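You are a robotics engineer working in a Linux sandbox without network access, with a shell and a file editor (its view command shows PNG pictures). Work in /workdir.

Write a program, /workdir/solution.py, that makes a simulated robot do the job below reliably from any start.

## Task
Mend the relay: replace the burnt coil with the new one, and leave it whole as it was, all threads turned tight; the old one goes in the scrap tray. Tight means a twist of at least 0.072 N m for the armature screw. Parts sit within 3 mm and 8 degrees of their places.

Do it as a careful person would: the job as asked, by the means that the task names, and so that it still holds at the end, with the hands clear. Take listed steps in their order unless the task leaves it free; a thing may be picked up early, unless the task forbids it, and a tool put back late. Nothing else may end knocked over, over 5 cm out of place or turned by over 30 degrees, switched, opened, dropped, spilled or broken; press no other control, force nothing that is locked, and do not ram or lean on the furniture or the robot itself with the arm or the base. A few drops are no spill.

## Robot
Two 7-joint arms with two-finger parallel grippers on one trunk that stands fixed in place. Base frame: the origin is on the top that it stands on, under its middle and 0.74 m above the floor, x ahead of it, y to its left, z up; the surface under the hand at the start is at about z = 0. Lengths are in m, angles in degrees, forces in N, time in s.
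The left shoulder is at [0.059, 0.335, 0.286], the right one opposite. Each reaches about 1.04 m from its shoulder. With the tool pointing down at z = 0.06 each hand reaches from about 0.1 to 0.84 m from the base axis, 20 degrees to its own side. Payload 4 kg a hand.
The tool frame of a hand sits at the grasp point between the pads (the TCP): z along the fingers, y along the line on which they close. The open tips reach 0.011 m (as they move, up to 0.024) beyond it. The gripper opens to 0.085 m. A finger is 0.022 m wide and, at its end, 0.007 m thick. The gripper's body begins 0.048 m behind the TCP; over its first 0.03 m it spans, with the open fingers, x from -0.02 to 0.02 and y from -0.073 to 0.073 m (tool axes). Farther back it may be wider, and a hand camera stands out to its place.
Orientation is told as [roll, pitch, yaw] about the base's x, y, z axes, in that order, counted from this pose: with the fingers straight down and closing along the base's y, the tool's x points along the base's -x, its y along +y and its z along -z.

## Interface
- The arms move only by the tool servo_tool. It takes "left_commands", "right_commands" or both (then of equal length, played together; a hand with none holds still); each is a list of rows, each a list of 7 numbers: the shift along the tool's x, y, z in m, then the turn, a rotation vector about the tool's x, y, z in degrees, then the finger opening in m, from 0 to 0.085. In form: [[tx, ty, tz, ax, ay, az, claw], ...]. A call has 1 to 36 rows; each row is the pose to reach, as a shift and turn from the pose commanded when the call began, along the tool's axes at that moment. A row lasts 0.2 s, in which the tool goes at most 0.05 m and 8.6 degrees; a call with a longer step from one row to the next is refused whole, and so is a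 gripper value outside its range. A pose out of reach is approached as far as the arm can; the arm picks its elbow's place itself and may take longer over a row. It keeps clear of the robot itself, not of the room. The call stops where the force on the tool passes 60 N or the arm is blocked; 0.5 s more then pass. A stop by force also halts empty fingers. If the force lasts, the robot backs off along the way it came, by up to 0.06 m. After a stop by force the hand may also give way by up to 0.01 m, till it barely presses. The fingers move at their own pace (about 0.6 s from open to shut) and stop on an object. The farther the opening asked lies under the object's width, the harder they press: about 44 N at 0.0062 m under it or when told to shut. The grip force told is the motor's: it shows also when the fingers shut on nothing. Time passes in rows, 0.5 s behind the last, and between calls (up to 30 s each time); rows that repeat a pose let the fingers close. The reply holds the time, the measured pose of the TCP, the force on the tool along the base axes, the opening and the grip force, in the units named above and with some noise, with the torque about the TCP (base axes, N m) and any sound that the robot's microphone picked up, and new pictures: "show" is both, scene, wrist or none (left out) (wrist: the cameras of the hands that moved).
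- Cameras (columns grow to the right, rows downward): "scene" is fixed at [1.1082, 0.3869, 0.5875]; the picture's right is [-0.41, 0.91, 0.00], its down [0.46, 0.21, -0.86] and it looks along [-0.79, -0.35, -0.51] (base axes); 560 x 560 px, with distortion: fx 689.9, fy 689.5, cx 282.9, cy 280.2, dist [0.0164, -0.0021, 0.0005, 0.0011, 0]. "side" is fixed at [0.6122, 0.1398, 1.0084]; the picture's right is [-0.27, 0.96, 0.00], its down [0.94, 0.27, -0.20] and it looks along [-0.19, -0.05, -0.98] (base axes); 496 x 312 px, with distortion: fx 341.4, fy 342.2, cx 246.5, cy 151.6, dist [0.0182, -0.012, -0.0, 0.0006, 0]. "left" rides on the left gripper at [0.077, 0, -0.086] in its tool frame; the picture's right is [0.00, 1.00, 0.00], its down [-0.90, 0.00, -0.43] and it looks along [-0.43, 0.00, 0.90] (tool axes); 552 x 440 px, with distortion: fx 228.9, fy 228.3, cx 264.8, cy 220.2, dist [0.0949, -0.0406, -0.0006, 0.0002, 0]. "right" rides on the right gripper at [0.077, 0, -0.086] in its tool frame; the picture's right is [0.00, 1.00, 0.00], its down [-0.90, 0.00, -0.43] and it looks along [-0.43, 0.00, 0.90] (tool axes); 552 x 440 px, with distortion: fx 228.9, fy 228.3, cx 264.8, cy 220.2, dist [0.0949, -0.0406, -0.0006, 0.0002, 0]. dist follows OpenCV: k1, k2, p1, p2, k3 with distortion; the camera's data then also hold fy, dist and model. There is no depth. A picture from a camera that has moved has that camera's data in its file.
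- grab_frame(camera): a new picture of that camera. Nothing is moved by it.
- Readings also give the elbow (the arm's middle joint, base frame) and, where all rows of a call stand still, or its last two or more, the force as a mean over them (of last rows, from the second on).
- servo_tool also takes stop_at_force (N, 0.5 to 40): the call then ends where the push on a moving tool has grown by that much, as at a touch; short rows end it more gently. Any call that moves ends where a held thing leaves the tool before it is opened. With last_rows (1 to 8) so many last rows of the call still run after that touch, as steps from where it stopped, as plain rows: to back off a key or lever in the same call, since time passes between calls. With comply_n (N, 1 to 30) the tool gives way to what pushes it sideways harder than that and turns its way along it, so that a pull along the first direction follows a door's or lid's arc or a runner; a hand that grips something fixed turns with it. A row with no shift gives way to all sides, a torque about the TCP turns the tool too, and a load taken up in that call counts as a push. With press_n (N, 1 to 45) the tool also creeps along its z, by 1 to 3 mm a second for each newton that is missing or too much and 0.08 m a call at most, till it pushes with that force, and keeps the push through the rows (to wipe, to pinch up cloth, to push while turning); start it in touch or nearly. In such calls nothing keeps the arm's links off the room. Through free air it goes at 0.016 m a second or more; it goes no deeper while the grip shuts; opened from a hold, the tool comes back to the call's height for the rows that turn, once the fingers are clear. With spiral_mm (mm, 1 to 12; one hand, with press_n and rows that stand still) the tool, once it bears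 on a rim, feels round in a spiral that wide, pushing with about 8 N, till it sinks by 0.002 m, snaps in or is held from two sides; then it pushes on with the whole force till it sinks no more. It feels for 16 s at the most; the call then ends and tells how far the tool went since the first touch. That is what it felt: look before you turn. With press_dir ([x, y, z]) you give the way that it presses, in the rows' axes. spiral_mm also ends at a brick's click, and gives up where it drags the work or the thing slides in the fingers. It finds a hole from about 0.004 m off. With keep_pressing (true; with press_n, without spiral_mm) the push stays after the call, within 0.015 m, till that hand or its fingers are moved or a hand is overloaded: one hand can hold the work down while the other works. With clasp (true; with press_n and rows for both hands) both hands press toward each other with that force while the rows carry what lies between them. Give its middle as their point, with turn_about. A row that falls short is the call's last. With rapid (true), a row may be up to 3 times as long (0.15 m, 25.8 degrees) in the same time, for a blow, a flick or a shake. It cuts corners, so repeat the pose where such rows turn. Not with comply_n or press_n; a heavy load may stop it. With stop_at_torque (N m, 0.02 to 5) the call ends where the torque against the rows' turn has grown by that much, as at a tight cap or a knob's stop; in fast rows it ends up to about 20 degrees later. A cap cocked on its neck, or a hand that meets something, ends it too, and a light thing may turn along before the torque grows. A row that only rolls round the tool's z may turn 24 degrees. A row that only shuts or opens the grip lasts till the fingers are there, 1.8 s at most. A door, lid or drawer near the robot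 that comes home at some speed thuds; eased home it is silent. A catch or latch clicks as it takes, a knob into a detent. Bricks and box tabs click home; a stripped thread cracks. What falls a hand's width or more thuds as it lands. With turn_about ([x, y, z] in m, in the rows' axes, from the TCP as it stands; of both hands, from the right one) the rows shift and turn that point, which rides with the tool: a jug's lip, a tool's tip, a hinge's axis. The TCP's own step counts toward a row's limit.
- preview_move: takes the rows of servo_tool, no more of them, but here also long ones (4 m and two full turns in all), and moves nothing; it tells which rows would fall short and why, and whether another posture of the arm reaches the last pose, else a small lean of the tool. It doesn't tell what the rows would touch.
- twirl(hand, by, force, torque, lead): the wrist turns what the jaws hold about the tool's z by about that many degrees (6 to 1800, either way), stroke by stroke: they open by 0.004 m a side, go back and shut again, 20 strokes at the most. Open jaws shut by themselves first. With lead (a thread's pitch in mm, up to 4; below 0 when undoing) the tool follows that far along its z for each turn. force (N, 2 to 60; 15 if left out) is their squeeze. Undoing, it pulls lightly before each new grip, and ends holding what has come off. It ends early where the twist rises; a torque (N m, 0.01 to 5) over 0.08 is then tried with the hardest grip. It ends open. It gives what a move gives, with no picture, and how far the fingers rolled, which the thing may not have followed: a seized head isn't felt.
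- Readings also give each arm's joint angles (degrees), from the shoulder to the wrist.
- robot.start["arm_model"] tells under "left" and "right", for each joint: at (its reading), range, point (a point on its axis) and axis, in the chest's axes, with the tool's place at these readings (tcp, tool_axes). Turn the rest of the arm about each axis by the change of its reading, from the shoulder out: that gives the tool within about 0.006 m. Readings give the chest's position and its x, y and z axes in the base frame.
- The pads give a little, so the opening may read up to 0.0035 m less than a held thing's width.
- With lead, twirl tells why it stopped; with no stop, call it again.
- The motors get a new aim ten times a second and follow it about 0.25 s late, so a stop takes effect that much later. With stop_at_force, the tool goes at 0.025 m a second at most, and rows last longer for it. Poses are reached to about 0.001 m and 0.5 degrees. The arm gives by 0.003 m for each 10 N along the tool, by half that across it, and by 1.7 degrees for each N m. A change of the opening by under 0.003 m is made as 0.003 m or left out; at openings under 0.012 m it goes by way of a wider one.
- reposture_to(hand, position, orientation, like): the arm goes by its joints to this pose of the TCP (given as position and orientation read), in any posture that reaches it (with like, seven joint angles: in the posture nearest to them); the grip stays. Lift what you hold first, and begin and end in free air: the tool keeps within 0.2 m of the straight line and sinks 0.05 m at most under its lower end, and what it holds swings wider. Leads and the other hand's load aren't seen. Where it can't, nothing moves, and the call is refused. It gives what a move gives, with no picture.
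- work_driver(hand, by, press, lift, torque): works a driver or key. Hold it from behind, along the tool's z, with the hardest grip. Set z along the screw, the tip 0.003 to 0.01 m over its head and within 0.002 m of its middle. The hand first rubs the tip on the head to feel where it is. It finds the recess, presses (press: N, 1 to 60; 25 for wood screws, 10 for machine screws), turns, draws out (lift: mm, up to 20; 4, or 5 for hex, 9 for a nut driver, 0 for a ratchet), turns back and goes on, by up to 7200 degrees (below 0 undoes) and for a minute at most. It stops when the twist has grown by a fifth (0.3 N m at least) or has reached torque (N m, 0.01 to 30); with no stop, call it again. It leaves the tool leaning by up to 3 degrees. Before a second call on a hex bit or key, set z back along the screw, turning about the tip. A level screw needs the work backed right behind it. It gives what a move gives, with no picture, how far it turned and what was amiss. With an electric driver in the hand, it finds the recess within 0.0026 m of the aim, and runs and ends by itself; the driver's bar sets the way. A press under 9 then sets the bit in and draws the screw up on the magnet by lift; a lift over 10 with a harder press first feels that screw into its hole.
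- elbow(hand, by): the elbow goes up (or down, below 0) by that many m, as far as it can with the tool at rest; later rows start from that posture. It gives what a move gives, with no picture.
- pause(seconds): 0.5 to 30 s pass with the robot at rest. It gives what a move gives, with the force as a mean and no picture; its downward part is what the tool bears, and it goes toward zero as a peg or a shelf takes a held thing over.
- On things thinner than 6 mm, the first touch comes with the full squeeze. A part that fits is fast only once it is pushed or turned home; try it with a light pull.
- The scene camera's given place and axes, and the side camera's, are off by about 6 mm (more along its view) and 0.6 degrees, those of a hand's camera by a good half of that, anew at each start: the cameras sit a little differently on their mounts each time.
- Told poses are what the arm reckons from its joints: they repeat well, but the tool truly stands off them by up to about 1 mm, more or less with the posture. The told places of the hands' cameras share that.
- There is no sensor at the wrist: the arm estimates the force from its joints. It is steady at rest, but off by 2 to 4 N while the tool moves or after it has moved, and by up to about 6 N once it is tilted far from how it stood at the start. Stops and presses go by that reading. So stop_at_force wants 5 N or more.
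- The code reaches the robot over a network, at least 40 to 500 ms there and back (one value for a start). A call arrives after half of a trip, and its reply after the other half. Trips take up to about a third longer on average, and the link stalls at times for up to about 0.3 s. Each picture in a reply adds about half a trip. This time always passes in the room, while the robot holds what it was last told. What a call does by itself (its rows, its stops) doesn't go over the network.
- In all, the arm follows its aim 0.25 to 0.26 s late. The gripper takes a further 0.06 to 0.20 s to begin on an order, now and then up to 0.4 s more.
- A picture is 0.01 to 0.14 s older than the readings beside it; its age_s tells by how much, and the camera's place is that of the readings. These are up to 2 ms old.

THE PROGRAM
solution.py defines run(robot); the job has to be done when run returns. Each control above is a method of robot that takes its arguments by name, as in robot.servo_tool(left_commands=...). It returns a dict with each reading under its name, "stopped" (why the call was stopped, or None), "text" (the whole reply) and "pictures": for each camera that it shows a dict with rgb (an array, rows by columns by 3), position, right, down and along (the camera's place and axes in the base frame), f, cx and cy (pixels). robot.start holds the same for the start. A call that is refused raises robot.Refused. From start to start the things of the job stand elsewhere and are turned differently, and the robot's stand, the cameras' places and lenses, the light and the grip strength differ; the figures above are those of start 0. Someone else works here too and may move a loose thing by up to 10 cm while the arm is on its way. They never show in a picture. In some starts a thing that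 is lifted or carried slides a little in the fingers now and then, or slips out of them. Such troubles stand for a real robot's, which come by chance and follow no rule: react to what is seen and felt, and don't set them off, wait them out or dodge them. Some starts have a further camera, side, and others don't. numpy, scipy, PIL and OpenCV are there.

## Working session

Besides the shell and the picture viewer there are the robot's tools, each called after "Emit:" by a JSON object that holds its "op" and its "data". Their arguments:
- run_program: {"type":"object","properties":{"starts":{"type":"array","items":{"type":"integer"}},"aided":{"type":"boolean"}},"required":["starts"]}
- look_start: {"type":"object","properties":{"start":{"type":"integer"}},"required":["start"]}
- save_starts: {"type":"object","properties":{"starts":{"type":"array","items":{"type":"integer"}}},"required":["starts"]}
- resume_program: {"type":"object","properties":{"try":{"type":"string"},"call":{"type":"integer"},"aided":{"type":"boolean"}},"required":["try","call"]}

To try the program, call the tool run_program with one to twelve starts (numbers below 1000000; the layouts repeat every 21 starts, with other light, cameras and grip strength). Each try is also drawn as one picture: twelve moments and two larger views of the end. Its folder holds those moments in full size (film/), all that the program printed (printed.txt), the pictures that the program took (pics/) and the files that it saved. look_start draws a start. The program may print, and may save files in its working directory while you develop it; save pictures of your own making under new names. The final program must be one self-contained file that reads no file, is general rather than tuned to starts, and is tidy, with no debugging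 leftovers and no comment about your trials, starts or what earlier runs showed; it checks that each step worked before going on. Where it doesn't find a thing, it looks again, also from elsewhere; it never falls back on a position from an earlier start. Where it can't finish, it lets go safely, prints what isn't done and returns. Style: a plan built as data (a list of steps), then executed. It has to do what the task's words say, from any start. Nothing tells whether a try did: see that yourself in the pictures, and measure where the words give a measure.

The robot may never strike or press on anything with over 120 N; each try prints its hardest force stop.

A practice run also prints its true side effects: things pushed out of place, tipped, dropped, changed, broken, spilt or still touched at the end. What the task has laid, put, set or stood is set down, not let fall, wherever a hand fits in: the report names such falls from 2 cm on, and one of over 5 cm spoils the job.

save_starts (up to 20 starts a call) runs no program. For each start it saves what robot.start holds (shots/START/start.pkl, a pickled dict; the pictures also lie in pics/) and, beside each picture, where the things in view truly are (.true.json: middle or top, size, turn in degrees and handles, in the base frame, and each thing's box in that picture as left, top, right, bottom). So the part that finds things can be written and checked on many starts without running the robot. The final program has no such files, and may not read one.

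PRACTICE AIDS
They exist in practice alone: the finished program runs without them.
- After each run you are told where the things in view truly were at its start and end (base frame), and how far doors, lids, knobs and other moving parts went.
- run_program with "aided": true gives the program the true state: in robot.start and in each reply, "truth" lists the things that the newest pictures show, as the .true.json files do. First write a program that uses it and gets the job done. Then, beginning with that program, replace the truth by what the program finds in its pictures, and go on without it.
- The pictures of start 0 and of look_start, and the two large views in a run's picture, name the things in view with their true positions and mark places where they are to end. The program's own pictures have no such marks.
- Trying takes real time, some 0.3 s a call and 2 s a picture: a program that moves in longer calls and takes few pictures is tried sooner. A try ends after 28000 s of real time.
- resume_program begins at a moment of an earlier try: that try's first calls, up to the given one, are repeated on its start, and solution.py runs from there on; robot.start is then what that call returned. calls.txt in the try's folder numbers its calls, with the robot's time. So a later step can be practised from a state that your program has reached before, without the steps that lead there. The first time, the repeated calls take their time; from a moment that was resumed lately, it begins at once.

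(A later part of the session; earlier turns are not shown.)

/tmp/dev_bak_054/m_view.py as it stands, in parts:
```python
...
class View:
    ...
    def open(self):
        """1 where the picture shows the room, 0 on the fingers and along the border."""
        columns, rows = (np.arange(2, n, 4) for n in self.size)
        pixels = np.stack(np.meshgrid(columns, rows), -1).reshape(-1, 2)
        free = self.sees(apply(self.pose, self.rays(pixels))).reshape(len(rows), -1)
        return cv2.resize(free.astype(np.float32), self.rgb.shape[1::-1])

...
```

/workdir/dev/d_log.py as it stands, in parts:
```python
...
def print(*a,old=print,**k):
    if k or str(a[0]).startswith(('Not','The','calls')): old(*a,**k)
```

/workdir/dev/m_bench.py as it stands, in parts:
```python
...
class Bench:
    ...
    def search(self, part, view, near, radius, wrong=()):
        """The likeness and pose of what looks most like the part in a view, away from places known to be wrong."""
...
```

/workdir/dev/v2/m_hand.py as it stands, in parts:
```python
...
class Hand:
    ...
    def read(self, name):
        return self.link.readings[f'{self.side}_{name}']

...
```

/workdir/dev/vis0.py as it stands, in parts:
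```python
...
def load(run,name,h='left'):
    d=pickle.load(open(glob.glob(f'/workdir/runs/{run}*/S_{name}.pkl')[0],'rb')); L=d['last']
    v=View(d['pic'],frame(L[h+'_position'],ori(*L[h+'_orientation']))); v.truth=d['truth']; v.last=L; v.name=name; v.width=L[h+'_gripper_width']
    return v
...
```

View /workdir/runs/085_start157/film.png

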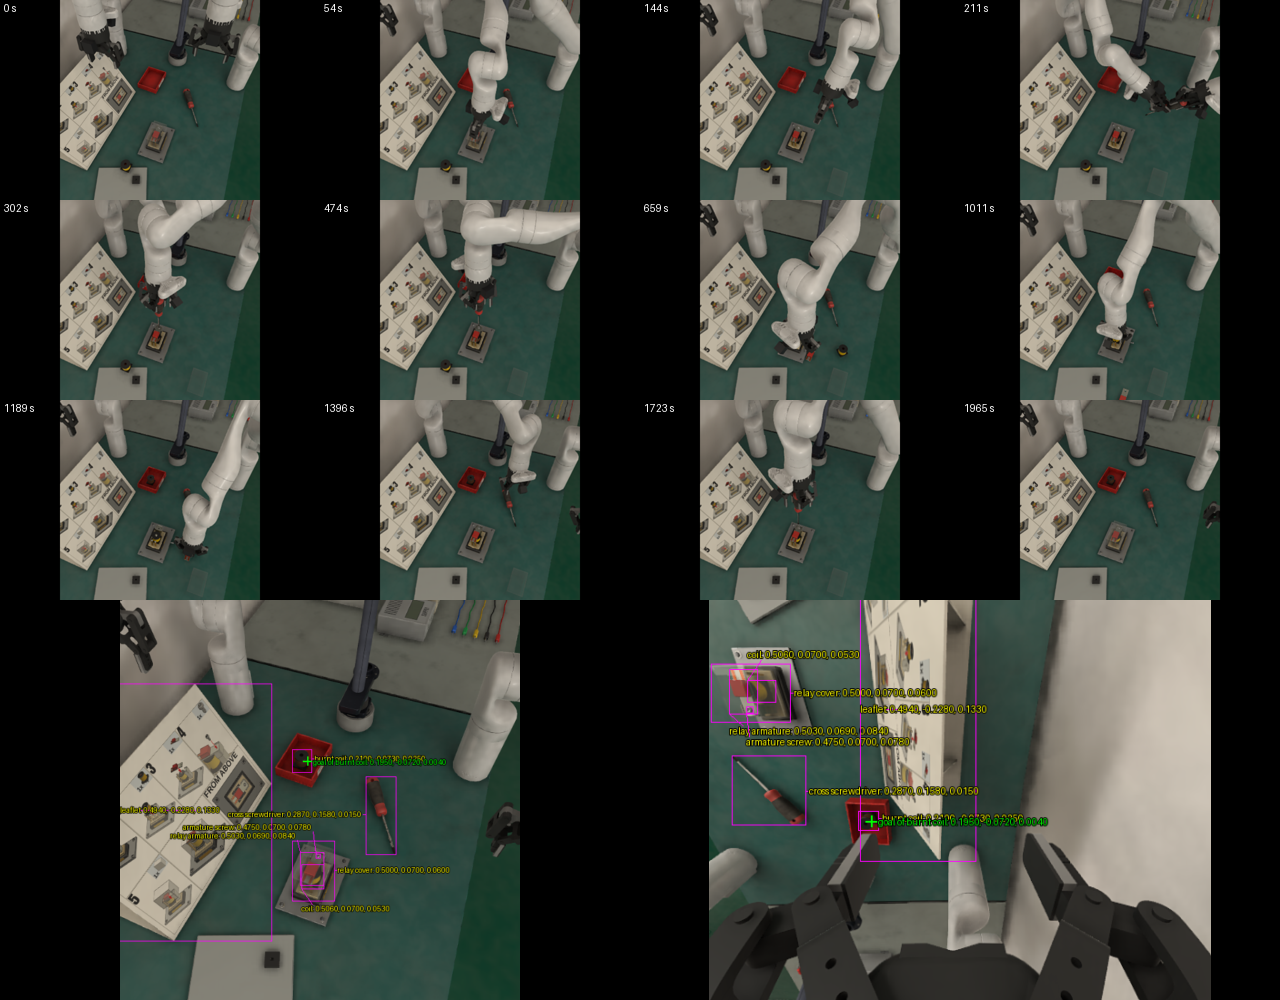

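```bash
cd /workdir && cp solution.py dev/clean_v3.py && grep -n "truth\|open(\|pickle" solution.py; grep -h END runs/0[78]*/log.txt | grep -o "'armature screw': (\[[^]]*\]" | awk '{print $NF}' | sort | uniq -c; grep -h -A8 '"armature screw"' shots/157/pics/000_scene.true.json | head -20
```

```text
      1 -0.736]
      7 0.004]
      1 0.007]
      1 0.015]
     35 0.077]
      9 0.078]
      4 0.082]
{"time_s": 0.0, "things": [{"name": "coil", "centre": [0.647, -0.001, 0.029], "size": [0.036, 0.036, 0.042], "yaw": -1.0, "tilt": 0, "foot_top_z": [0.008, 0.05], "box": [168, 446, 203, 484]}, {"name": "relay armature", "centre": [0.502, 0.07, 0.084], "size": [0.07, 0.022, 0.013], "yaw": 180.0, "tilt": 0, "foot_top_z": [0.077, 0.09], "box": [254, 352, 286, 399]}, {"name": "armature screw", "centre": [0.475, 0.07, 0.077], "size": [0.009, 0.009, 0.013], "yaw": 180.0, "tilt": 0, "foot_top_z": [0.071, 0.084], "box": [274, 355, 280, 361]}, {"name": "relay cover", "centre": [0.5, 0.07, 0.06], "size": [0.087, 0.055, 0.072], "yaw": 180.0, "tilt": 0, "foot_top_z": [0.024, 0.096], "box": [241, 337, 299, 422]}, {"name": "burnt coil", "centre": [0.506, 0.07, 0.053], "size": [0.036, 0.036, 0.042], "yaw": 180.0, "tilt": 0, "foot_top_z": [0.032, 0.074], "box": [254, 370, 285, 404]}, {"name": "scrap tray", "top": [0.195, -0.072, 0.004], "size": [0.118, 0.088], "yaw": 177.0}, {"name": "leaflet", "centre": [0.494, -0.228, 0.133], "size": [0.42, 0.193, 0.265], "yaw": 177.0, "tilt": 0, "foot_top_z": [0.0, 0.265], "box": [-1, 145, 212, 477]}, {"name": "cross screwdriver", "centre": [0.286, 0.162, 0.015], "size": [0.204, 0.034, 0.031], "yaw": 32.0, "tilt": 0, "foot_top_z": [0.0, 0.031], "handles": [[0.239, 0.131, 0.015]], "box": [344, 248, 387, 356]}, {"name": "scrap tray", "centre": [0.195, -0.072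, 0.015], "size": [0.13, 0.1, 0.03], "yaw": 177.0, "tilt": 0, "foot_top_z": [0.0, 0.03], "box": [217, 186, 297, 263]}]}
```

Emit:
{"op": "run_program", "data": {"starts": [158,159,160,161,162,163,164,165,166,167,168,169]}}

```text
start 158: the program ran to its end; ended at 1599 s after 691 calls; force stops 0; side effects: none; picture: runs/086_start158/film.png
truly, at the start (base frame, m): coil middle [0.875, 0.126, 0.029], turned -85.0 degrees; relay armature middle [0.552, 0.12, 0.084], turned 180.0 degrees; armature screw middle [0.525, 0.12, 0.077], turned 180.0 degrees; relay cover middle [0.55, 0.12, 0.06], turned 180.0 degrees; burnt coil middle [0.556, 0.12, 0.053], turned 180.0 degrees; scrap tray top [0.369, 0.051, 0.004], turned 170.0 degrees; leaflet middle [0.475, -0.143, 0.133], turned -178.0 degrees; scrap tray middle [0.369, 0.051, 0.015], turned 170.0 degrees; cross screwdriver middle [0.217, 0.202, 0.015], turned -14.0 degrees
truly, at the end (base frame, m): coil middle [0.557, 0.12, 0.053], turned -179.0 degrees; relay armature middle [0.552, 0.119, 0.083], turned 180.0 degrees; armature screw middle [0.525, 0.12, 0.077], turned -167.0 degrees; relay cover middle [0.55, 0.12, 0.06], turned 180.0 degrees; burnt coil middle [0.384, 0.048, 0.025], turned 170.0 degrees; scrap tray top [0.369, 0.051, 0.004], turned 170.0 degrees; leaflet middle [0.475, -0.143, 0.133], turned -178.0 degrees
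undo the armature screw: the driver slipped from the right hand
The relay is mended.

start 159: the program ran to its end; ended at 2079 s after 879 calls; force stops 0; side effects: none; picture: runs/086_start159/film.png
truly, at the start (base frame, m): coil middle [0.753, 0.167, 0.029], turned 152.0 degrees; relay armature middle [0.452, 0.07, 0.084], turned -180.0 degrees; armature screw middle [0.425, 0.07, 0.077], turned -180.0 degrees; relay cover middle [0.45, 0.07, 0.06], turned -180.0 degrees; burnt coil middle [0.456, 0.07, 0.053], turned -180.0 degrees; scrap tray top [0.135, 0.002, 0.004], turned -175.0 degrees; leaflet middle [0.402, -0.194, 0.133], turned 173.0 degrees; scrap tray middle [0.135, 0.002, 0.015], turned -175.0 degrees; cross screwdriver middle [0.201, 0.111, 0.015], turned 11.0 degrees; kitting board middle [0.661, 0.101, 0.008], turned 170.0 degrees
truly, at the end (base frame, m): coil middle [0.456, 0.07, 0.053], turned -180.0 degrees; relay armature middle [0.452, 0.07, 0.084], turned 180.0 degrees; armature screw middle [0.425, 0.07, 0.077], turned -27.0 degrees; relay cover middle [0.45, 0.07, 0.06], turned -180.0 degrees; burnt coil middle [0.15, 0.0, 0.025], turned -177.0 degrees; scrap tray top [0.135, -0.002, 0.004], turned -177.0 degrees; leaflet middle [0.402, -0.194, 0.133], turned 173.0 degrees
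undo the armature screw: the driver slipped from the right hand
put the screwdriver back again: the driver slipped from the right hand
snap the cover on: the left hand was stopped: stopped in row 3 (left hand): the arm was blocked; the commanded pose is now the measured one
snap the cover on: the cover slipped from the left hand
snap the cover on: the cover has to be stood up first
snap the cover on: the cover has to be stood up first
snap the cover on: the cover has to be stood up first
snap the cover on: the cover has been moved
snap the cover on: the cover has to be stood up first
snap the cover on: the cover stands the other way up
snap the cover on: the cover has to be stood up first
snap the cover on: the cover has to be stood up first
The relay is mended.

start 160: the program ran to its end; ended at 1543 s after 604 calls; force stops 0; side effects: none; picture: runs/086_start160/film.png
truly, at the start (base frame, m): coil middle [0.593, 0.077, 0.024], turned -111.0 degrees; relay armature middle [0.502, 0.07, 0.084], turned 180.0 degrees; armature screw middle [0.475, 0.07, 0.077], turned 180.0 degrees; relay cover middle [0.5, 0.07, 0.06], turned 180.0 degrees; burnt coil middle [0.506, 0.07, 0.053], turned 180.0 degrees; scrap tray top [0.187, -0.031, 0.004], turned -167.0 degrees; leaflet middle [0.481, -0.242, 0.133], turned 170.0 degrees; cross screwdriver middle [0.314, 0.136, 0.015], turned 29.0 degrees; scrap tray middle [0.187, -0.031, 0.015], turned -167.0 degrees
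truly, at the end (base frame, m): coil middle [0.507, 0.07, 0.053], turned 179.0 degrees; relay armature middle [0.502, 0.07, 0.084], turned -180.0 degrees; armature screw middle [0.475, 0.07, 0.077], turned -142.0 degrees; relay cover middle [0.5, 0.07, 0.06], turned -180.0 degrees; burnt coil middle [0.201, -0.028, 0.025], turned -167.0 degrees; scrap tray top [0.187, -0.031, 0.004], turned -167.0 degrees; leaflet middle [0.481, -0.242, 0.133], turned 170.0 degrees; cross screwdriver middle [0.313, 0.137, 0.015], turned 29.0 degrees
fit the new coil: the new coil does not go into its socket
The relay is mended.

start 161: the program ran to its end; ended at 1416 s after 599 calls; force stops 0; side effects: none; picture: runs/086_start161/film.png
truly, at the start (base frame, m): coil middle [0.624, 0.076, 0.021], turned 51.0 degrees; relay armature middle [0.502, 0.07, 0.084], turned 180.0 degrees; armature screw middle [0.475, 0.07, 0.077], turned 180.0 degrees; relay cover middle [0.5, 0.07, 0.06], turned 180.0 degrees; burnt coil middle [0.506, 0.07, 0.053], turned 180.0 degrees; scrap tray top [0.288, -0.022, 0.004], turned -164.0 degrees; leaflet middle [0.458, -0.235, 0.133], turned -175.0 degrees; scrap tray middle [0.288, -0.022, 0.015], turned -164.0 degrees; cross screwdriver middle [0.155, 0.167, 0.015], turned 24.0 degrees
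truly, at the end (base frame, m): coil middle [0.506, 0.07, 0.053], turned 1.0 degrees; relay armature middle [0.502, 0.07, 0.084], turned 180.0 degrees; armature screw middle [0.475, 0.07, 0.077], turned -48.0 degrees; relay cover middle [0.5, 0.07, 0.06], turned -180.0 degrees; burnt coil middle [0.303, -0.018, 0.025], turned -165.0 degrees; scrap tray top [0.288, -0.023, 0.004], turned -164.0 degrees; leaflet middle [0.458, -0.235, 0.133], turned -175.0 degrees
put the armature on: the armature does not lie on its posts with the screw standing in its hole
The relay is mended.

start 162: the program ran to its end; ended at 1457 s after 589 calls; force stops 0; side effects: none; picture: runs/086_start162/film.png
truly, at the start (base frame, m): coil middle [0.794, 0.16, 0.029], turned -53.0 degrees; relay armature middle [0.502, 0.12, 0.084], turned 180.0 degrees; armature screw middle [0.475, 0.12, 0.077], turned 180.0 degrees; relay cover middle [0.5, 0.12, 0.06], turned 180.0 degrees; burnt coil middle [0.506, 0.12, 0.053], turned 180.0 degrees; scrap tray top [0.325, 0.039, 0.004], turned -172.0 degrees; leaflet middle [0.447, -0.178, 0.133], turned 176.0 degrees; cross screwdriver middle [0.294, 0.24, 0.015], turned -35.0 degrees; scrap tray middle [0.325, 0.039, 0.015], turned -172.0 degrees; kitting board middle [0.746, 0.146, 0.008], turned -161.0 degrees
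truly, at the end (base frame, m): coil middle [0.507, 0.12, 0.053], turned 0.0 degrees; relay armature middle [0.502, 0.12, 0.083], turned -180.0 degrees; armature screw middle [0.475, 0.12, 0.077], turned 107.0 degrees; relay cover middle [0.5, 0.12, 0.06], turned 180.0 degrees; burnt coil middle [0.34, 0.041, 0.025], turned -172.0 degrees; scrap tray top [0.325, 0.039, 0.004], turned -172.0 degrees; leaflet middle [0.447, -0.178, 0.133], turned 176.0 degrees; cross screwdriver middle [0.293, 0.241, 0.015], turned -35.0 degrees
snap the cover on: the cover has been moved
The relay is mended.

start 163: the program ran to its end; ended at 1795 s after 771 calls; force stops 0; side effects: none; picture: runs/086_start163/film.png
truly, at the start (base frame, m): coil middle [0.926, 0.058, 0.021], turned -133.0 degrees; relay armature middle [0.502, 0.07, 0.084], turned -180.0 degrees; armature screw middle [0.475, 0.07, 0.077], turned -180.0 degrees; relay cover middle [0.5, 0.07, 0.06], turned -180.0 degrees; burnt coil middle [0.506, 0.07, 0.053], turned -180.0 degrees; scrap tray top [0.256, -0.057, 0.004], turned 175.0 degrees; leaflet middle [0.538, -0.247, 0.133], turned 176.0 degrees; scrap tray middle [0.256, -0.057, 0.015], turned 175.0 degrees; cross screwdriver middle [0.167, 0.162, 0.015], turned -10.0 degrees
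truly, at the end (base frame, m): coil middle [0.506, 0.07, 0.053], turned 0.0 degrees; relay armature middle [0.502, 0.07, 0.083], turned 180.0 degrees; armature screw middle [0.475, 0.07, 0.077], turned -32.0 degrees; relay cover middle [0.5, 0.07, 0.06], turned -180.0 degrees; burnt coil middle [0.271, -0.058, 0.025], turned 175.0 degrees; scrap tray top [0.256, -0.057, 0.004], turned 175.0 degrees; leaflet middle [0.538, -0.247, 0.133], turned 176.0 degrees
put the armature on: the armature does not lie on its posts with the screw standing in its hole
put the armature on: the armature does not lie on its posts with the screw standing in its hole
put the armature on: the armature does not lie on its posts with the screw standing in its hole
The relay is mended.

start 164: the program ran to its end; ended at 1595 s after 656 calls; force stops 0; side effects: none; picture: runs/086_start164/film.png
truly, at the start (base frame, m): coil middle [0.812, 0.109, 0.024], turned -123.0 degrees; relay armature middle [0.402, 0.07, 0.084], turned 180.0 degrees; armature screw middle [0.375, 0.07, 0.077], turned 180.0 degrees; relay cover middle [0.4, 0.07, 0.06], turned 180.0 degrees; burnt coil middle [0.406, 0.07, 0.053], turned 180.0 degrees; scrap tray top [0.178, -0.119, 0.004], turned -178.0 degrees; leaflet middle [0.533, -0.209, 0.133], turned -178.0 degrees; kitting board middle [0.72, 0.149, 0.008], turned 151.0 degrees; scrap tray middle [0.178, -0.119, 0.015], turned -178.0 degrees
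truly, at the end (base frame, m): coil middle [0.407, 0.07, 0.053], turned 0.0 degrees; relay armature middle [0.402, 0.07, 0.084], turned 180.0 degrees; armature screw middle [0.375, 0.07, 0.077], turned 43.0 degrees; relay cover middle [0.4, 0.07, 0.06], turned 179.0 degrees; burnt coil middle [0.194, -0.118, 0.025], turned -178.0 degrees; scrap tray top [0.178, -0.119, 0.004], turned -178.0 degrees; leaflet middle [0.533, -0.209, 0.133], turned -178.0 degrees
stand the new coil ready: the new coil has been moved
put the armature on: the armature does not lie on its posts with the screw standing in its hole
The relay is mended.

start 165: the program ran to its end; ended at 1705 s after 630 calls; force stops 0; side effects: none; picture: runs/086_start165/film.png
truly, at the start (base frame, m): coil middle [0.826, 0.061, 0.029], turned -95.0 degrees; relay armature middle [0.552, 0.07, 0.084], turned -180.0 degrees; armature screw middle [0.525, 0.07, 0.077], turned -180.0 degrees; relay cover middle [0.55, 0.07, 0.06], turned -180.0 degrees; burnt coil middle [0.556, 0.07, 0.053], turned -180.0 degrees; scrap tray top [0.219, 0.009, 0.004], turned 174.0 degrees; leaflet middle [0.451, -0.199, 0.133], turned 179.0 degrees; cross screwdriver middle [0.289, 0.162, 0.015], turned -17.0 degrees; scrap tray middle [0.219, 0.009, 0.015], turned 174.0 degrees
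truly, at the end (base frame, m): coil middle [0.556, 0.07, 0.053], turned -179.0 degrees; relay armature middle [0.552, 0.071, 0.084], turned -180.0 degrees; armature screw middle [0.525, 0.07, 0.077], turned 118.0 degrees; relay cover middle [0.55, 0.07, 0.06], turned -180.0 degrees; burnt coil middle [0.234, 0.007, 0.025], turned 174.0 degrees; scrap tray top [0.219, 0.009, 0.004], turned 174.0 degrees; leaflet middle [0.451, -0.199, 0.133], turned 179.0 degrees; cross screwdriver middle [0.288, 0.164, 0.015], turned -17.0 degrees
The relay is mended.

start 166: the program ran to its end; ended at 1319 s after 576 calls; force stops 0; side effects: none; picture: runs/086_start166/film.png
truly, at the start (base frame, m): coil middle [0.813, 0.036, 0.029], turned 101.0 degrees; relay armature middle [0.502, 0.07, 0.084], turned -180.0 degrees; armature screw middle [0.475, 0.07, 0.077], turned -180.0 degrees; relay cover middle [0.5, 0.07, 0.06], turned -180.0 degrees; burnt coil middle [0.506, 0.07, 0.053], turned -180.0 degrees; scrap tray top [0.254, 0.007, 0.004], turned -172.0 degrees; leaflet middle [0.484, -0.224, 0.133], turned -179.0 degrees; scrap tray middle [0.254, 0.007, 0.015], turned -172.0 degrees; cross screwdriver middle [0.217, 0.191, 0.015], turned 30.0 degrees; kitting board middle [0.715, 0.038, 0.008], turned 164.0 degrees
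truly, at the end (base frame, m): coil middle [0.506, 0.07, 0.053], turned 0.0 degrees; relay armature middle [0.502, 0.07, 0.084], turned 180.0 degrees; armature screw middle [0.475, 0.07, 0.077], turned -57.0 degrees; relay cover middle [0.5, 0.07, 0.06], turned 180.0 degrees; burnt coil middle [0.268, 0.009, 0.025], turned -172.0 degrees; scrap tray top [0.254, 0.007, 0.004], turned -172.0 degrees; leaflet middle [0.484, -0.224, 0.133], turned -179.0 degrees
The relay is mended.

start 167: the program ran to its end; ended at 1472 s after 592 calls; force stops 0; side effects: none; picture: runs/086_start167/film.png
truly, at the start (base frame, m): coil middle [0.641, 0.141, 0.021], turned 70.0 degrees; relay armature middle [0.502, 0.07, 0.084], turned -180.0 degrees; armature screw middle [0.475, 0.07, 0.077], turned -180.0 degrees; relay cover middle [0.5, 0.07, 0.06], turned -180.0 degrees; burnt coil middle [0.506, 0.07, 0.053], turned -180.0 degrees; scrap tray top [0.263, -0.006, 0.004], turned -179.0 degrees; leaflet middle [0.511, -0.226, 0.133], turned 165.0 degrees; scrap tray middle [0.263, -0.006, 0.015], turned -179.0 degrees
truly, at the end (base frame, m): coil middle [0.506, 0.07, 0.053], turned 0.0 degrees; relay armature middle [0.502, 0.07, 0.084], turned 180.0 degrees; armature screw middle [0.475, 0.07, 0.077], turned 115.0 degrees; relay cover middle [0.5, 0.07, 0.06], turned -180.0 degrees; burnt coil middle [0.277, -0.006, 0.025], turned -180.0 degrees; scrap tray top [0.263, -0.006, 0.004], turned -179.0 degrees; leaflet middle [0.511, -0.226, 0.133], turned 165.0 degrees
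The relay is mended.

start 168: the program ran to its end; ended at 1413 s after 579 calls; force stops 0; side effects: none; picture: runs/086_start168/film.png
truly, at the start (base frame, m): coil middle [0.709, 0.009, 0.029], turned -149.0 degrees; relay armature middle [0.452, 0.07, 0.084], turned 180.0 degrees; armature screw middle [0.425, 0.07, 0.077], turned 180.0 degrees; relay cover middle [0.45, 0.07, 0.06], turned 180.0 degrees; burnt coil middle [0.456, 0.07, 0.053], turned 180.0 degrees; scrap tray top [0.221, -0.025, 0.004], turned 161.0 degrees; leaflet middle [0.414, -0.254, 0.133], turned -177.0 degrees; cross screwdriver middle [0.232, 0.132, 0.015], turned 0.0 degrees; scrap tray middle [0.221, -0.025, 0.015], turned 161.0 degrees; kitting board middle [0.726, 0.061, 0.008], turned 160.0 degrees
truly, at the end (base frame, m): coil middle [0.457, 0.07, 0.053], turned 180.0 degrees; relay armature middle [0.452, 0.07, 0.083], turned 180.0 degrees; armature screw middle [0.425, 0.07, 0.077], turned -96.0 degrees; relay cover middle [0.45, 0.07, 0.06], turned -180.0 degrees; burnt coil middle [0.236, -0.03, 0.025], turned 161.0 degrees; scrap tray top [0.221, -0.025, 0.004], turned 161.0 degrees; leaflet middle [0.414, -0.254, 0.133], turned -177.0 degrees
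The relay is mended.

start 169: the program ran to its end; ended at 2221 s after 931 calls; force stops 0; side effects: none; picture: runs/086_start169/film.png
truly, at the start (base frame, m): coil middle [0.71, 0.095, 0.029], turned 120.0 degrees; relay armature middle [0.502, 0.07, 0.084], turned 180.0 degrees; armature screw middle [0.475, 0.07, 0.077], turned 180.0 degrees; relay cover middle [0.5, 0.07, 0.06], turned 180.0 degrees; burnt coil middle [0.506, 0.07, 0.053], turned 180.0 degrees; scrap tray top [0.178, 0.007, 0.004], turned 171.0 degrees; leaflet middle [0.401, -0.2, 0.133], turned 170.0 degrees; scrap tray middle [0.178, 0.007, 0.015], turned 171.0 degrees; cross screwdriver middle [0.188, 0.196, 0.015], turned -14.0 degrees
truly, at the end (base frame, m): coil middle [0.506, 0.069, 0.053], turned 180.0 degrees; relay armature middle [0.503, 0.069, 0.084], turned 179.0 degrees; armature screw middle [0.475, 0.07, 0.078], turned -141.0 degrees; relay cover middle [0.5, 0.07, 0.06], turned 180.0 degrees; burnt coil middle [0.191, 0.004, 0.025], turned 171.0 degrees; scrap tray top [0.178, 0.007, 0.004], turned 171.0 degrees; leaflet middle [0.401, -0.2, 0.133], turned 170.0 degrees
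put the armature on: the armature slipped from the left hand
tighten the armature screw: the screw does not stand in its hole
tighten the armature screw: the armature slipped from the left hand
The relay is mended.
```

```bash
cd /workdir && ls runs/086_start159/film | tail -4; cat > /tmp/ends.py <<'E'
import cv2,glob,numpy as np,re
ims=[]
for s in range(158,170):
    im=cv2.imread(f'/workdir/runs/086_start{s}/film.png')[600:1000,120:520]; im=cv2.resize(im,(500,500)); cv2.putText(im,str(s),(5,28),0,1,(0,0,255),2); ims.append(im)
cv2.imwrite('/tmp/ends.png',np.vstack([np.hstack(ims[i:i+4]) for i in(0,4,8)]))
for f in sorted(glob.glob('/workdir/runs/0[78]*/log.txt')):
    t=open(f).read(); m=re.search(r"END.*'armature screw': \(\[[^]]*, (0\.07[78])\]",t); h=re.findall(r' stroke (-?1) \d+ head ([\d.]+) (\w+)(?: d ([\d.]+) top ([\d.]+))?',t)
    a=re.search(r"END.*'relay armature': (\([^)]*\))",t)
    if m and h and h[0][0]=='-1' and h[-1][0]=='1': print(f.split('/')[-2],m[1],'first',h[0][1],'last',h[-1][1],'diff %.1f'%(float(h[-1][1])-float(h[0][1])),'last turns',[x[3] for x in h[-3:]],h[-1][4],a[1])
E
python /tmp/ends.py | sort -k2,2; ls runs/086_start159/pics/*.png | sed 's/.*\///' | awk -F_ '$1>640' | tr '\n' ' '
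```

```text
08_1190s.png
09_1475s.png
10_1725s.png
11_2079s.png
075_start110 0.077 first 84.1 last 83.9 diff -0.2 last turns ['90.0', '29.0', '11.0'] 0.084 ([0.502, 0.12, 0.084], -180.0, 0)
075_start111 0.077 first 84.4 last 84.3 diff -0.1 last turns ['1.0', '23.0', '8.0'] 0.084 ([0.552, 0.069, 0.084], -180.0, 0)
075_start113 0.077 first 84.0 last 84.3 diff 0.3 last turns ['24.0', '5.0', '5.0'] 0.084 ([0.502, 0.069, 0.084], 180.0, 0)
075_start115 0.077 first 85.1 last 84.6 diff -0.5 last turns ['24.0', '20.0', '6.0'] 0.084 ([0.502, 0.07, 0.084], -180.0, 0)
075_start118 0.077 first 84.0 last 83.9 diff -0.1 last turns ['90.0', '32.0', '17.0'] 0.084 ([0.502, 0.071, 0.084], -180.0, 0)
075_start119 0.077 first 84.4 last 84.2 diff -0.2 last turns ['88.0', '52.0', '5.0'] 0.084 ([0.502, 0.069, 0.083], -180.0, 0)
075_start120 0.077 first 83.6 last 83.9 diff 0.3 last turns ['89.0', '45.0', '7.0'] 0.084 ([0.502, 0.12, 0.083], 180.0, 0)
075_start123 0.077 first 83.8 last 83.8 diff 0.0 last turns ['90.0', '36.0', '7.0'] 0.084 ([0.552, 0.07, 0.084], 180.0, 0)
075_start124 0.077 first 84.1 last 84.1 diff 0.0 last turns ['89.0', '29.0', '7.0'] 0.084 ([0.502, 0.07, 0.084], 180.0, 0)
075_start125 0.077 first 84.0 last 84.4 diff 0.4 last turns ['90.0', '47.0', '12.0'] 0.084 ([0.502, 0.07, 0.084], -180.0, 0)
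075_start126 0.077 first 83.7 last 83.8 diff 0.1 last turns ['85.0', '47.0', '6.0'] 0.084 ([0.452, 0.07, 0.084], -180.0, 0)
080_start139 0.077 first 84.5 last 84.0 diff -0.5 last turns ['89.0', '41.0', '6.0'] 0.084 ([0.503, 0.07, 0.084], 179.0, 0)
081_start141 0.077 first 84.2 last 83.6 diff -0.6 last turns ['90.0', '83.0', '4.0'] 0.084 ([0.503, 0.12, 0.084], 179.0, 0)
080_start131 0.078 first 83.7 last 83.9 diff 0.2 last turns ['0.0', '4.0', '9.0'] 0.084 ([0.503, 0.12, 0.084], 180.0, 0)
081_start128 0.078 first 84.4 last 84.4 diff 0.0 last turns ['90.0', '25.0', '1.0'] 0.084 ([0.503, 0.069, 0.084], 178.0, 0)
081_start129 0.078 first 83.4 last 83.5 diff 0.1 last turns ['55.0', '43.0', '6.0'] 0.084 ([0.553, 0.069, 0.084], 178.0, 0)
081_start132 0.078 first 84.0 last 83.9 diff -0.1 last turns ['0.0', '6.0', '7.0'] 0.084 ([0.553, 0.069, 0.084], 179.0, 0)
081_start133 0.078 first 83.9 last 84.0 diff 0.1 last turns ['6.0', '17.0', '3.0'] 0.084 ([0.503, 0.069, 0.084], 178.0, 0)
081_start137 0.078 first 84.1 last 84.5 diff 0.4 last turns ['6.0', '39.0', '3.0'] 0.084 ([0.553, 0.119, 0.084], 178.0, 0)
081_start144 0.078 first 84.1 last 84.3 diff 0.2 last turns ['90.0', '44.0', '6.0'] 0.084 ([0.553, 0.07, 0.084], 179.0, 0)
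081_start145 0.078 first 83.7 last 83.7 diff 0.0 last turns ['10.0', '28.0', '24.0'] 0.084 ([0.503, 0.07, 0.084], 179.0, 0)
642_right.png 650_right.png 659_right.png 667_right.png 675_right.png 684_right.png 693_right.png 712_left.png 715_left.png 720_right.png 721_right.png 728_right.png 731_right.png 739_right.png 744_left.png 750_left.png 751_left.png 766_left.png 769_left.png 773_left.png 774_left.png 790_left.png 793_left.png 794_left.png 811_left.png 815_left.png 821_left.png 822_left.png 836_left.png 839_left.png 843_left.png 844_left.png 857_left.png 860_left.png 866_left.png 870_left.png 877_left.png 878_left.png 891_left.png 894_left.png 895_left.png 911_left.png 914_left.png 921_left.png 922_left.png 939_left.png 
```

View /tmp/ends.png

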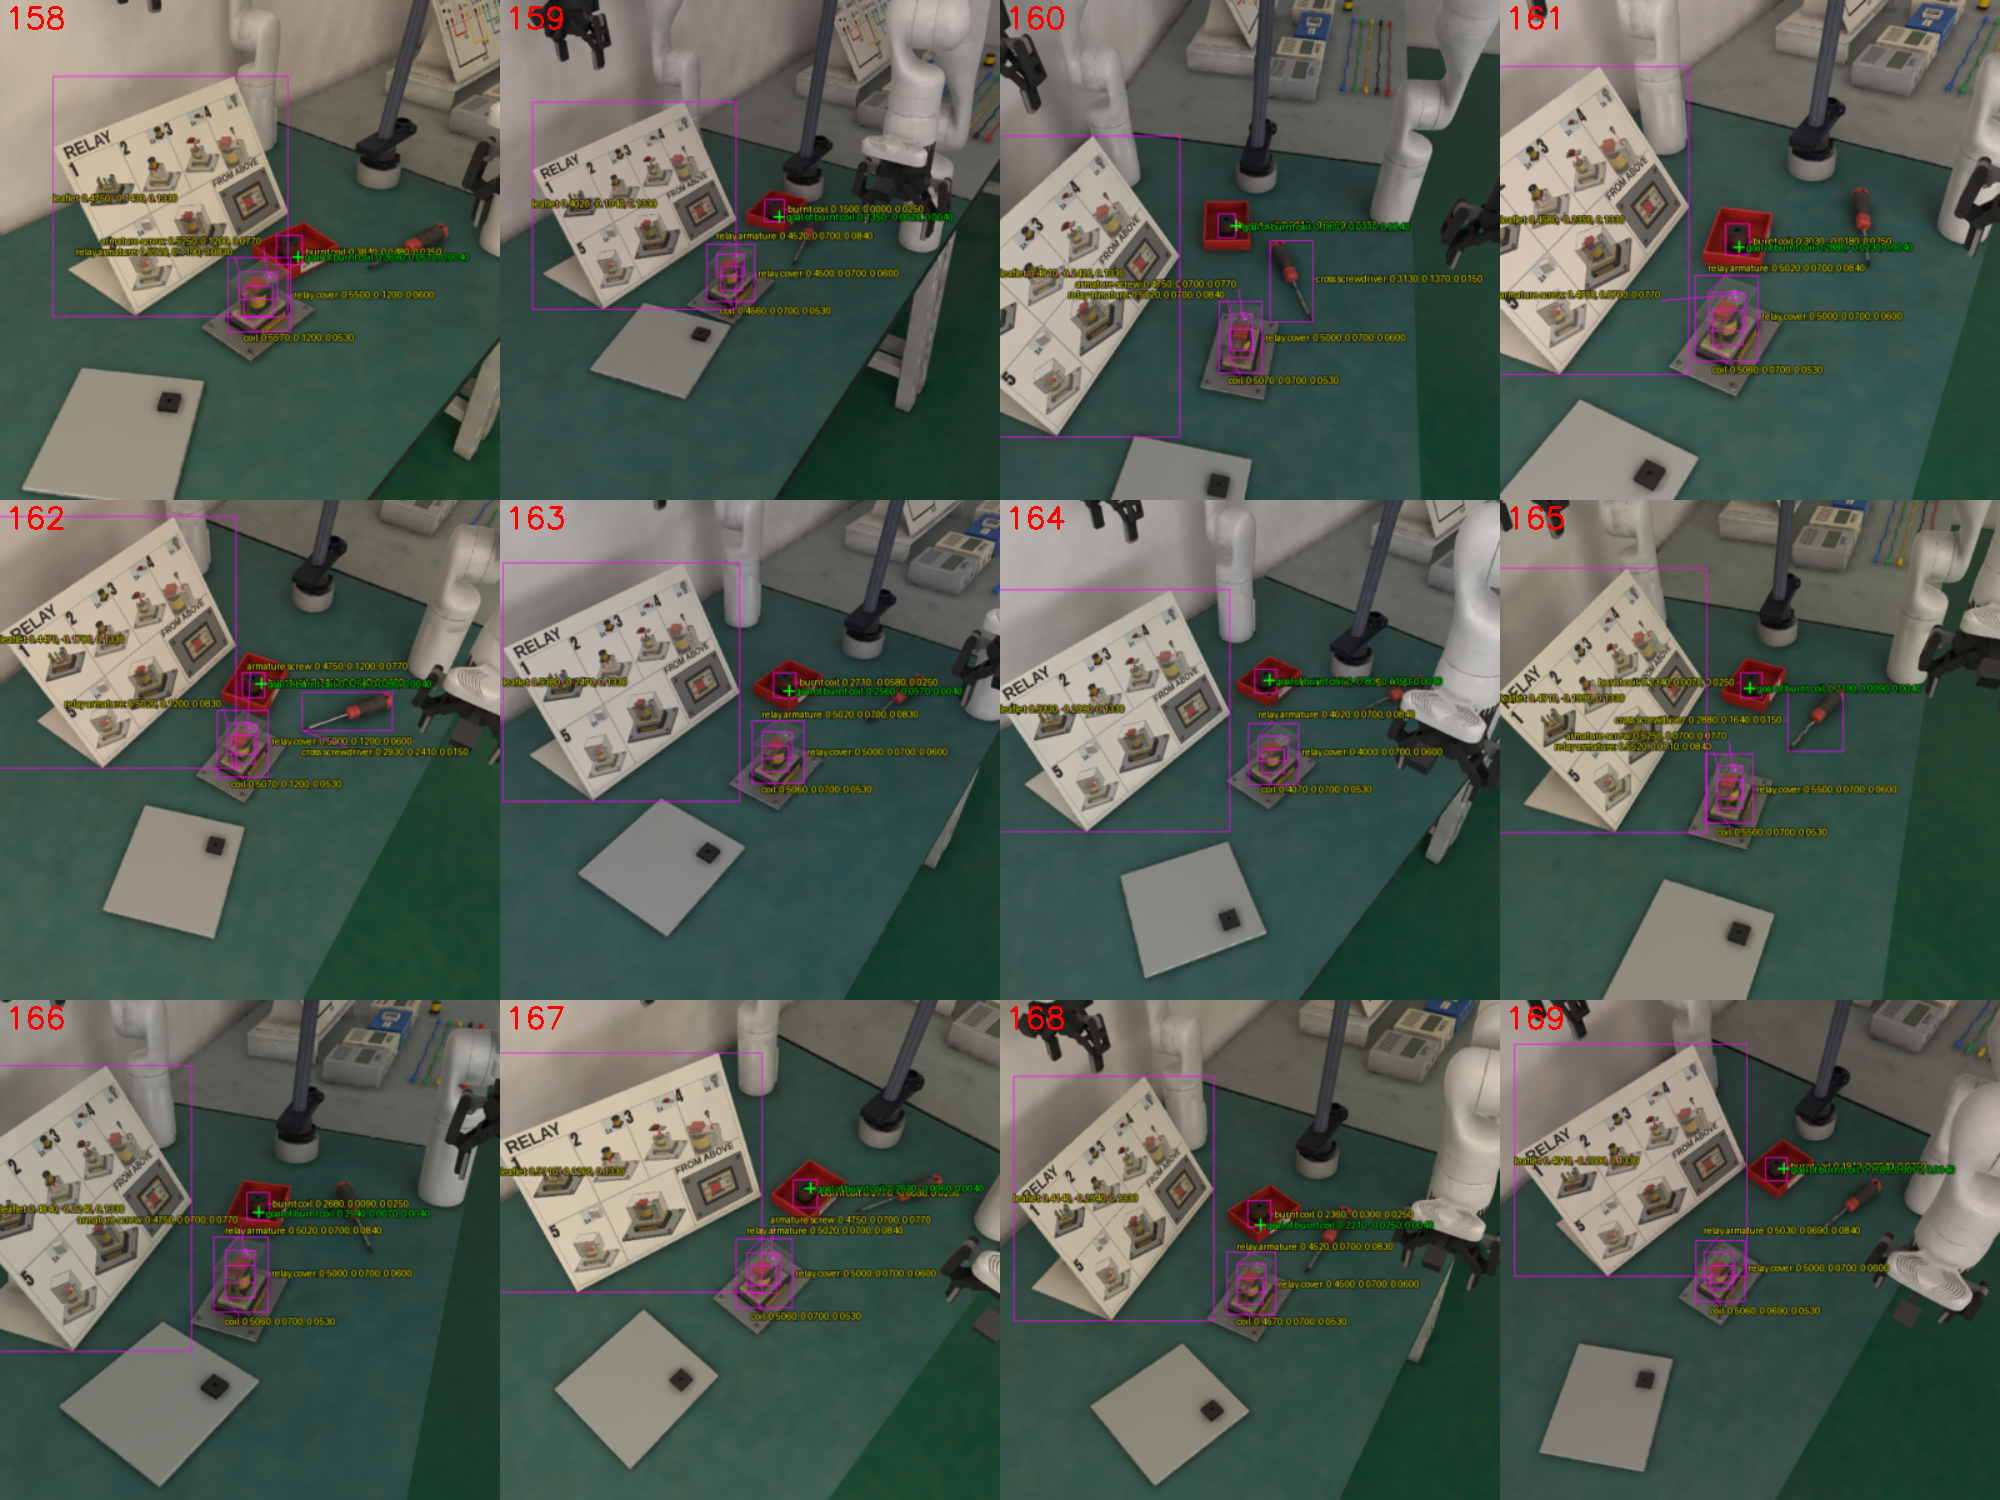

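View /workdir/runs/086_start159/film.png

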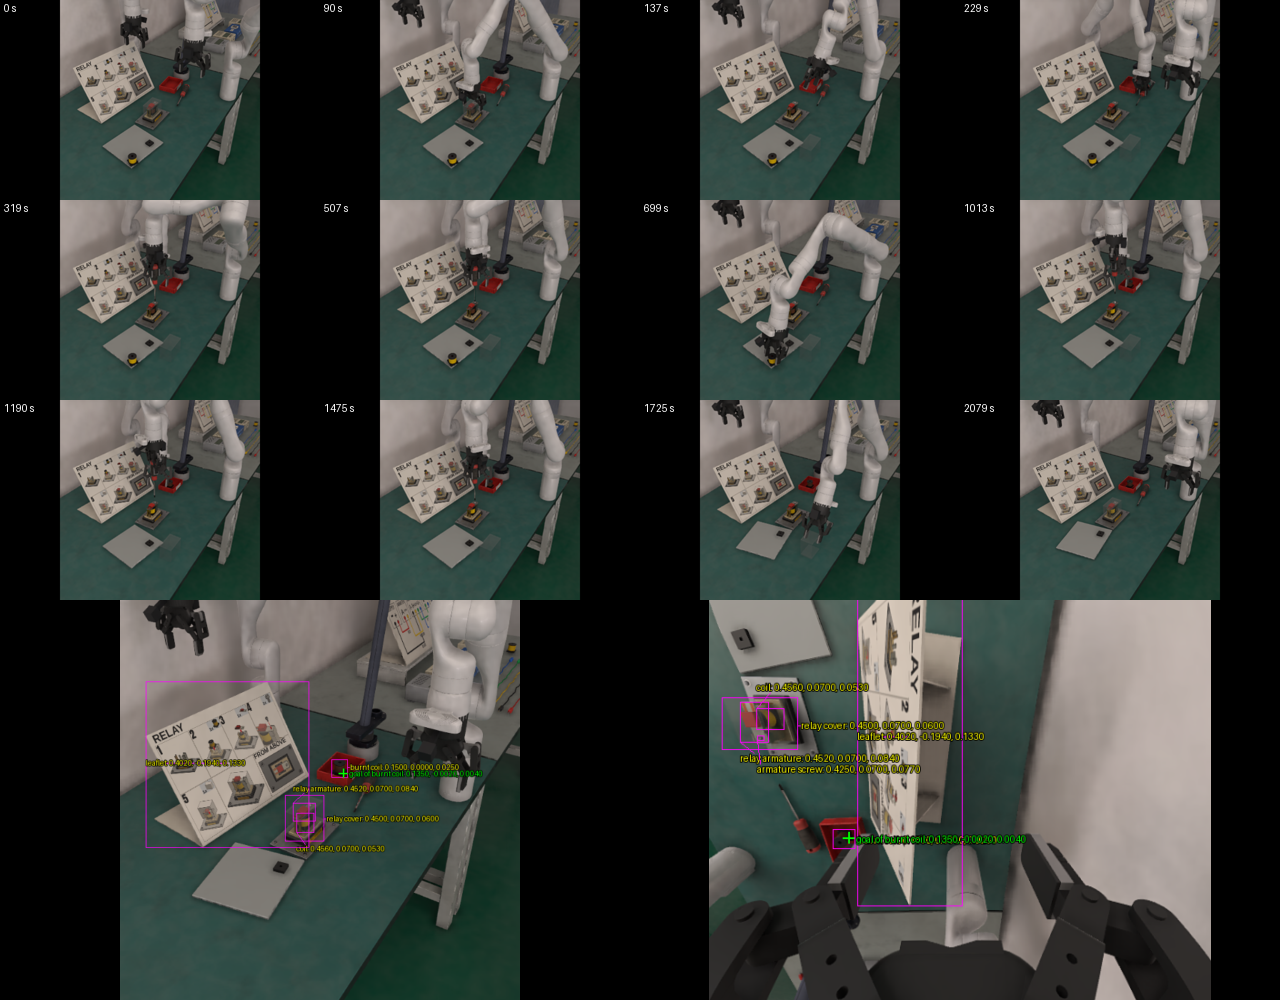

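```bash
cd /workdir && cat > /tmp/m159.py <<'E'
import cv2,json,numpy as np
ims=[]
for n in '693_right 712_left 715_left 731_right 739_right 744_left 750_left 751_left 766_left 769_left 773_left 774_left'.split():
    f=f'/workdir/runs/086_start159/pics/{n}'; im=cv2.imread(f+'.png'); im=(255*(im/255.)**.75).astype(np.uint8); cv2.putText(im,n,(5,20),0,.7,(0,0,255),2); ims.append(im); print(n,json.load(open(f+'.json'))['position'])
cv2.imwrite('/tmp/m159.png',np.vstack([np.hstack(ims[i:i+4]) for i in range(0,len(ims),4)]))
E
python /tmp/m159.py; cmp solution.py runs/086_start159/solution.py && echo "tested file is in place"
```

```text
693_right [0.2596, 0.0015, 0.1863]
712_left [0.4286, 0.1435, 0.2996]
715_left [0.3539, 0.13, 0.2298]
731_right [0.2562, 0.12, 0.1391]
739_right [0.2565, 0.1204, 0.2024]
744_left [0.6976, 0.2707, 0.2767]
750_left [0.6961, 0.271, 0.2758]
751_left [0.6975, 0.2718, 0.1858]
766_left [0.7668, 0.2498, 0.3001]
769_left [0.7052, 0.1506, 0.2464]
773_left [0.4218, 0.2268, 0.1986]
774_left [0.467, 0.2266, 0.12]
tested file is in place
```

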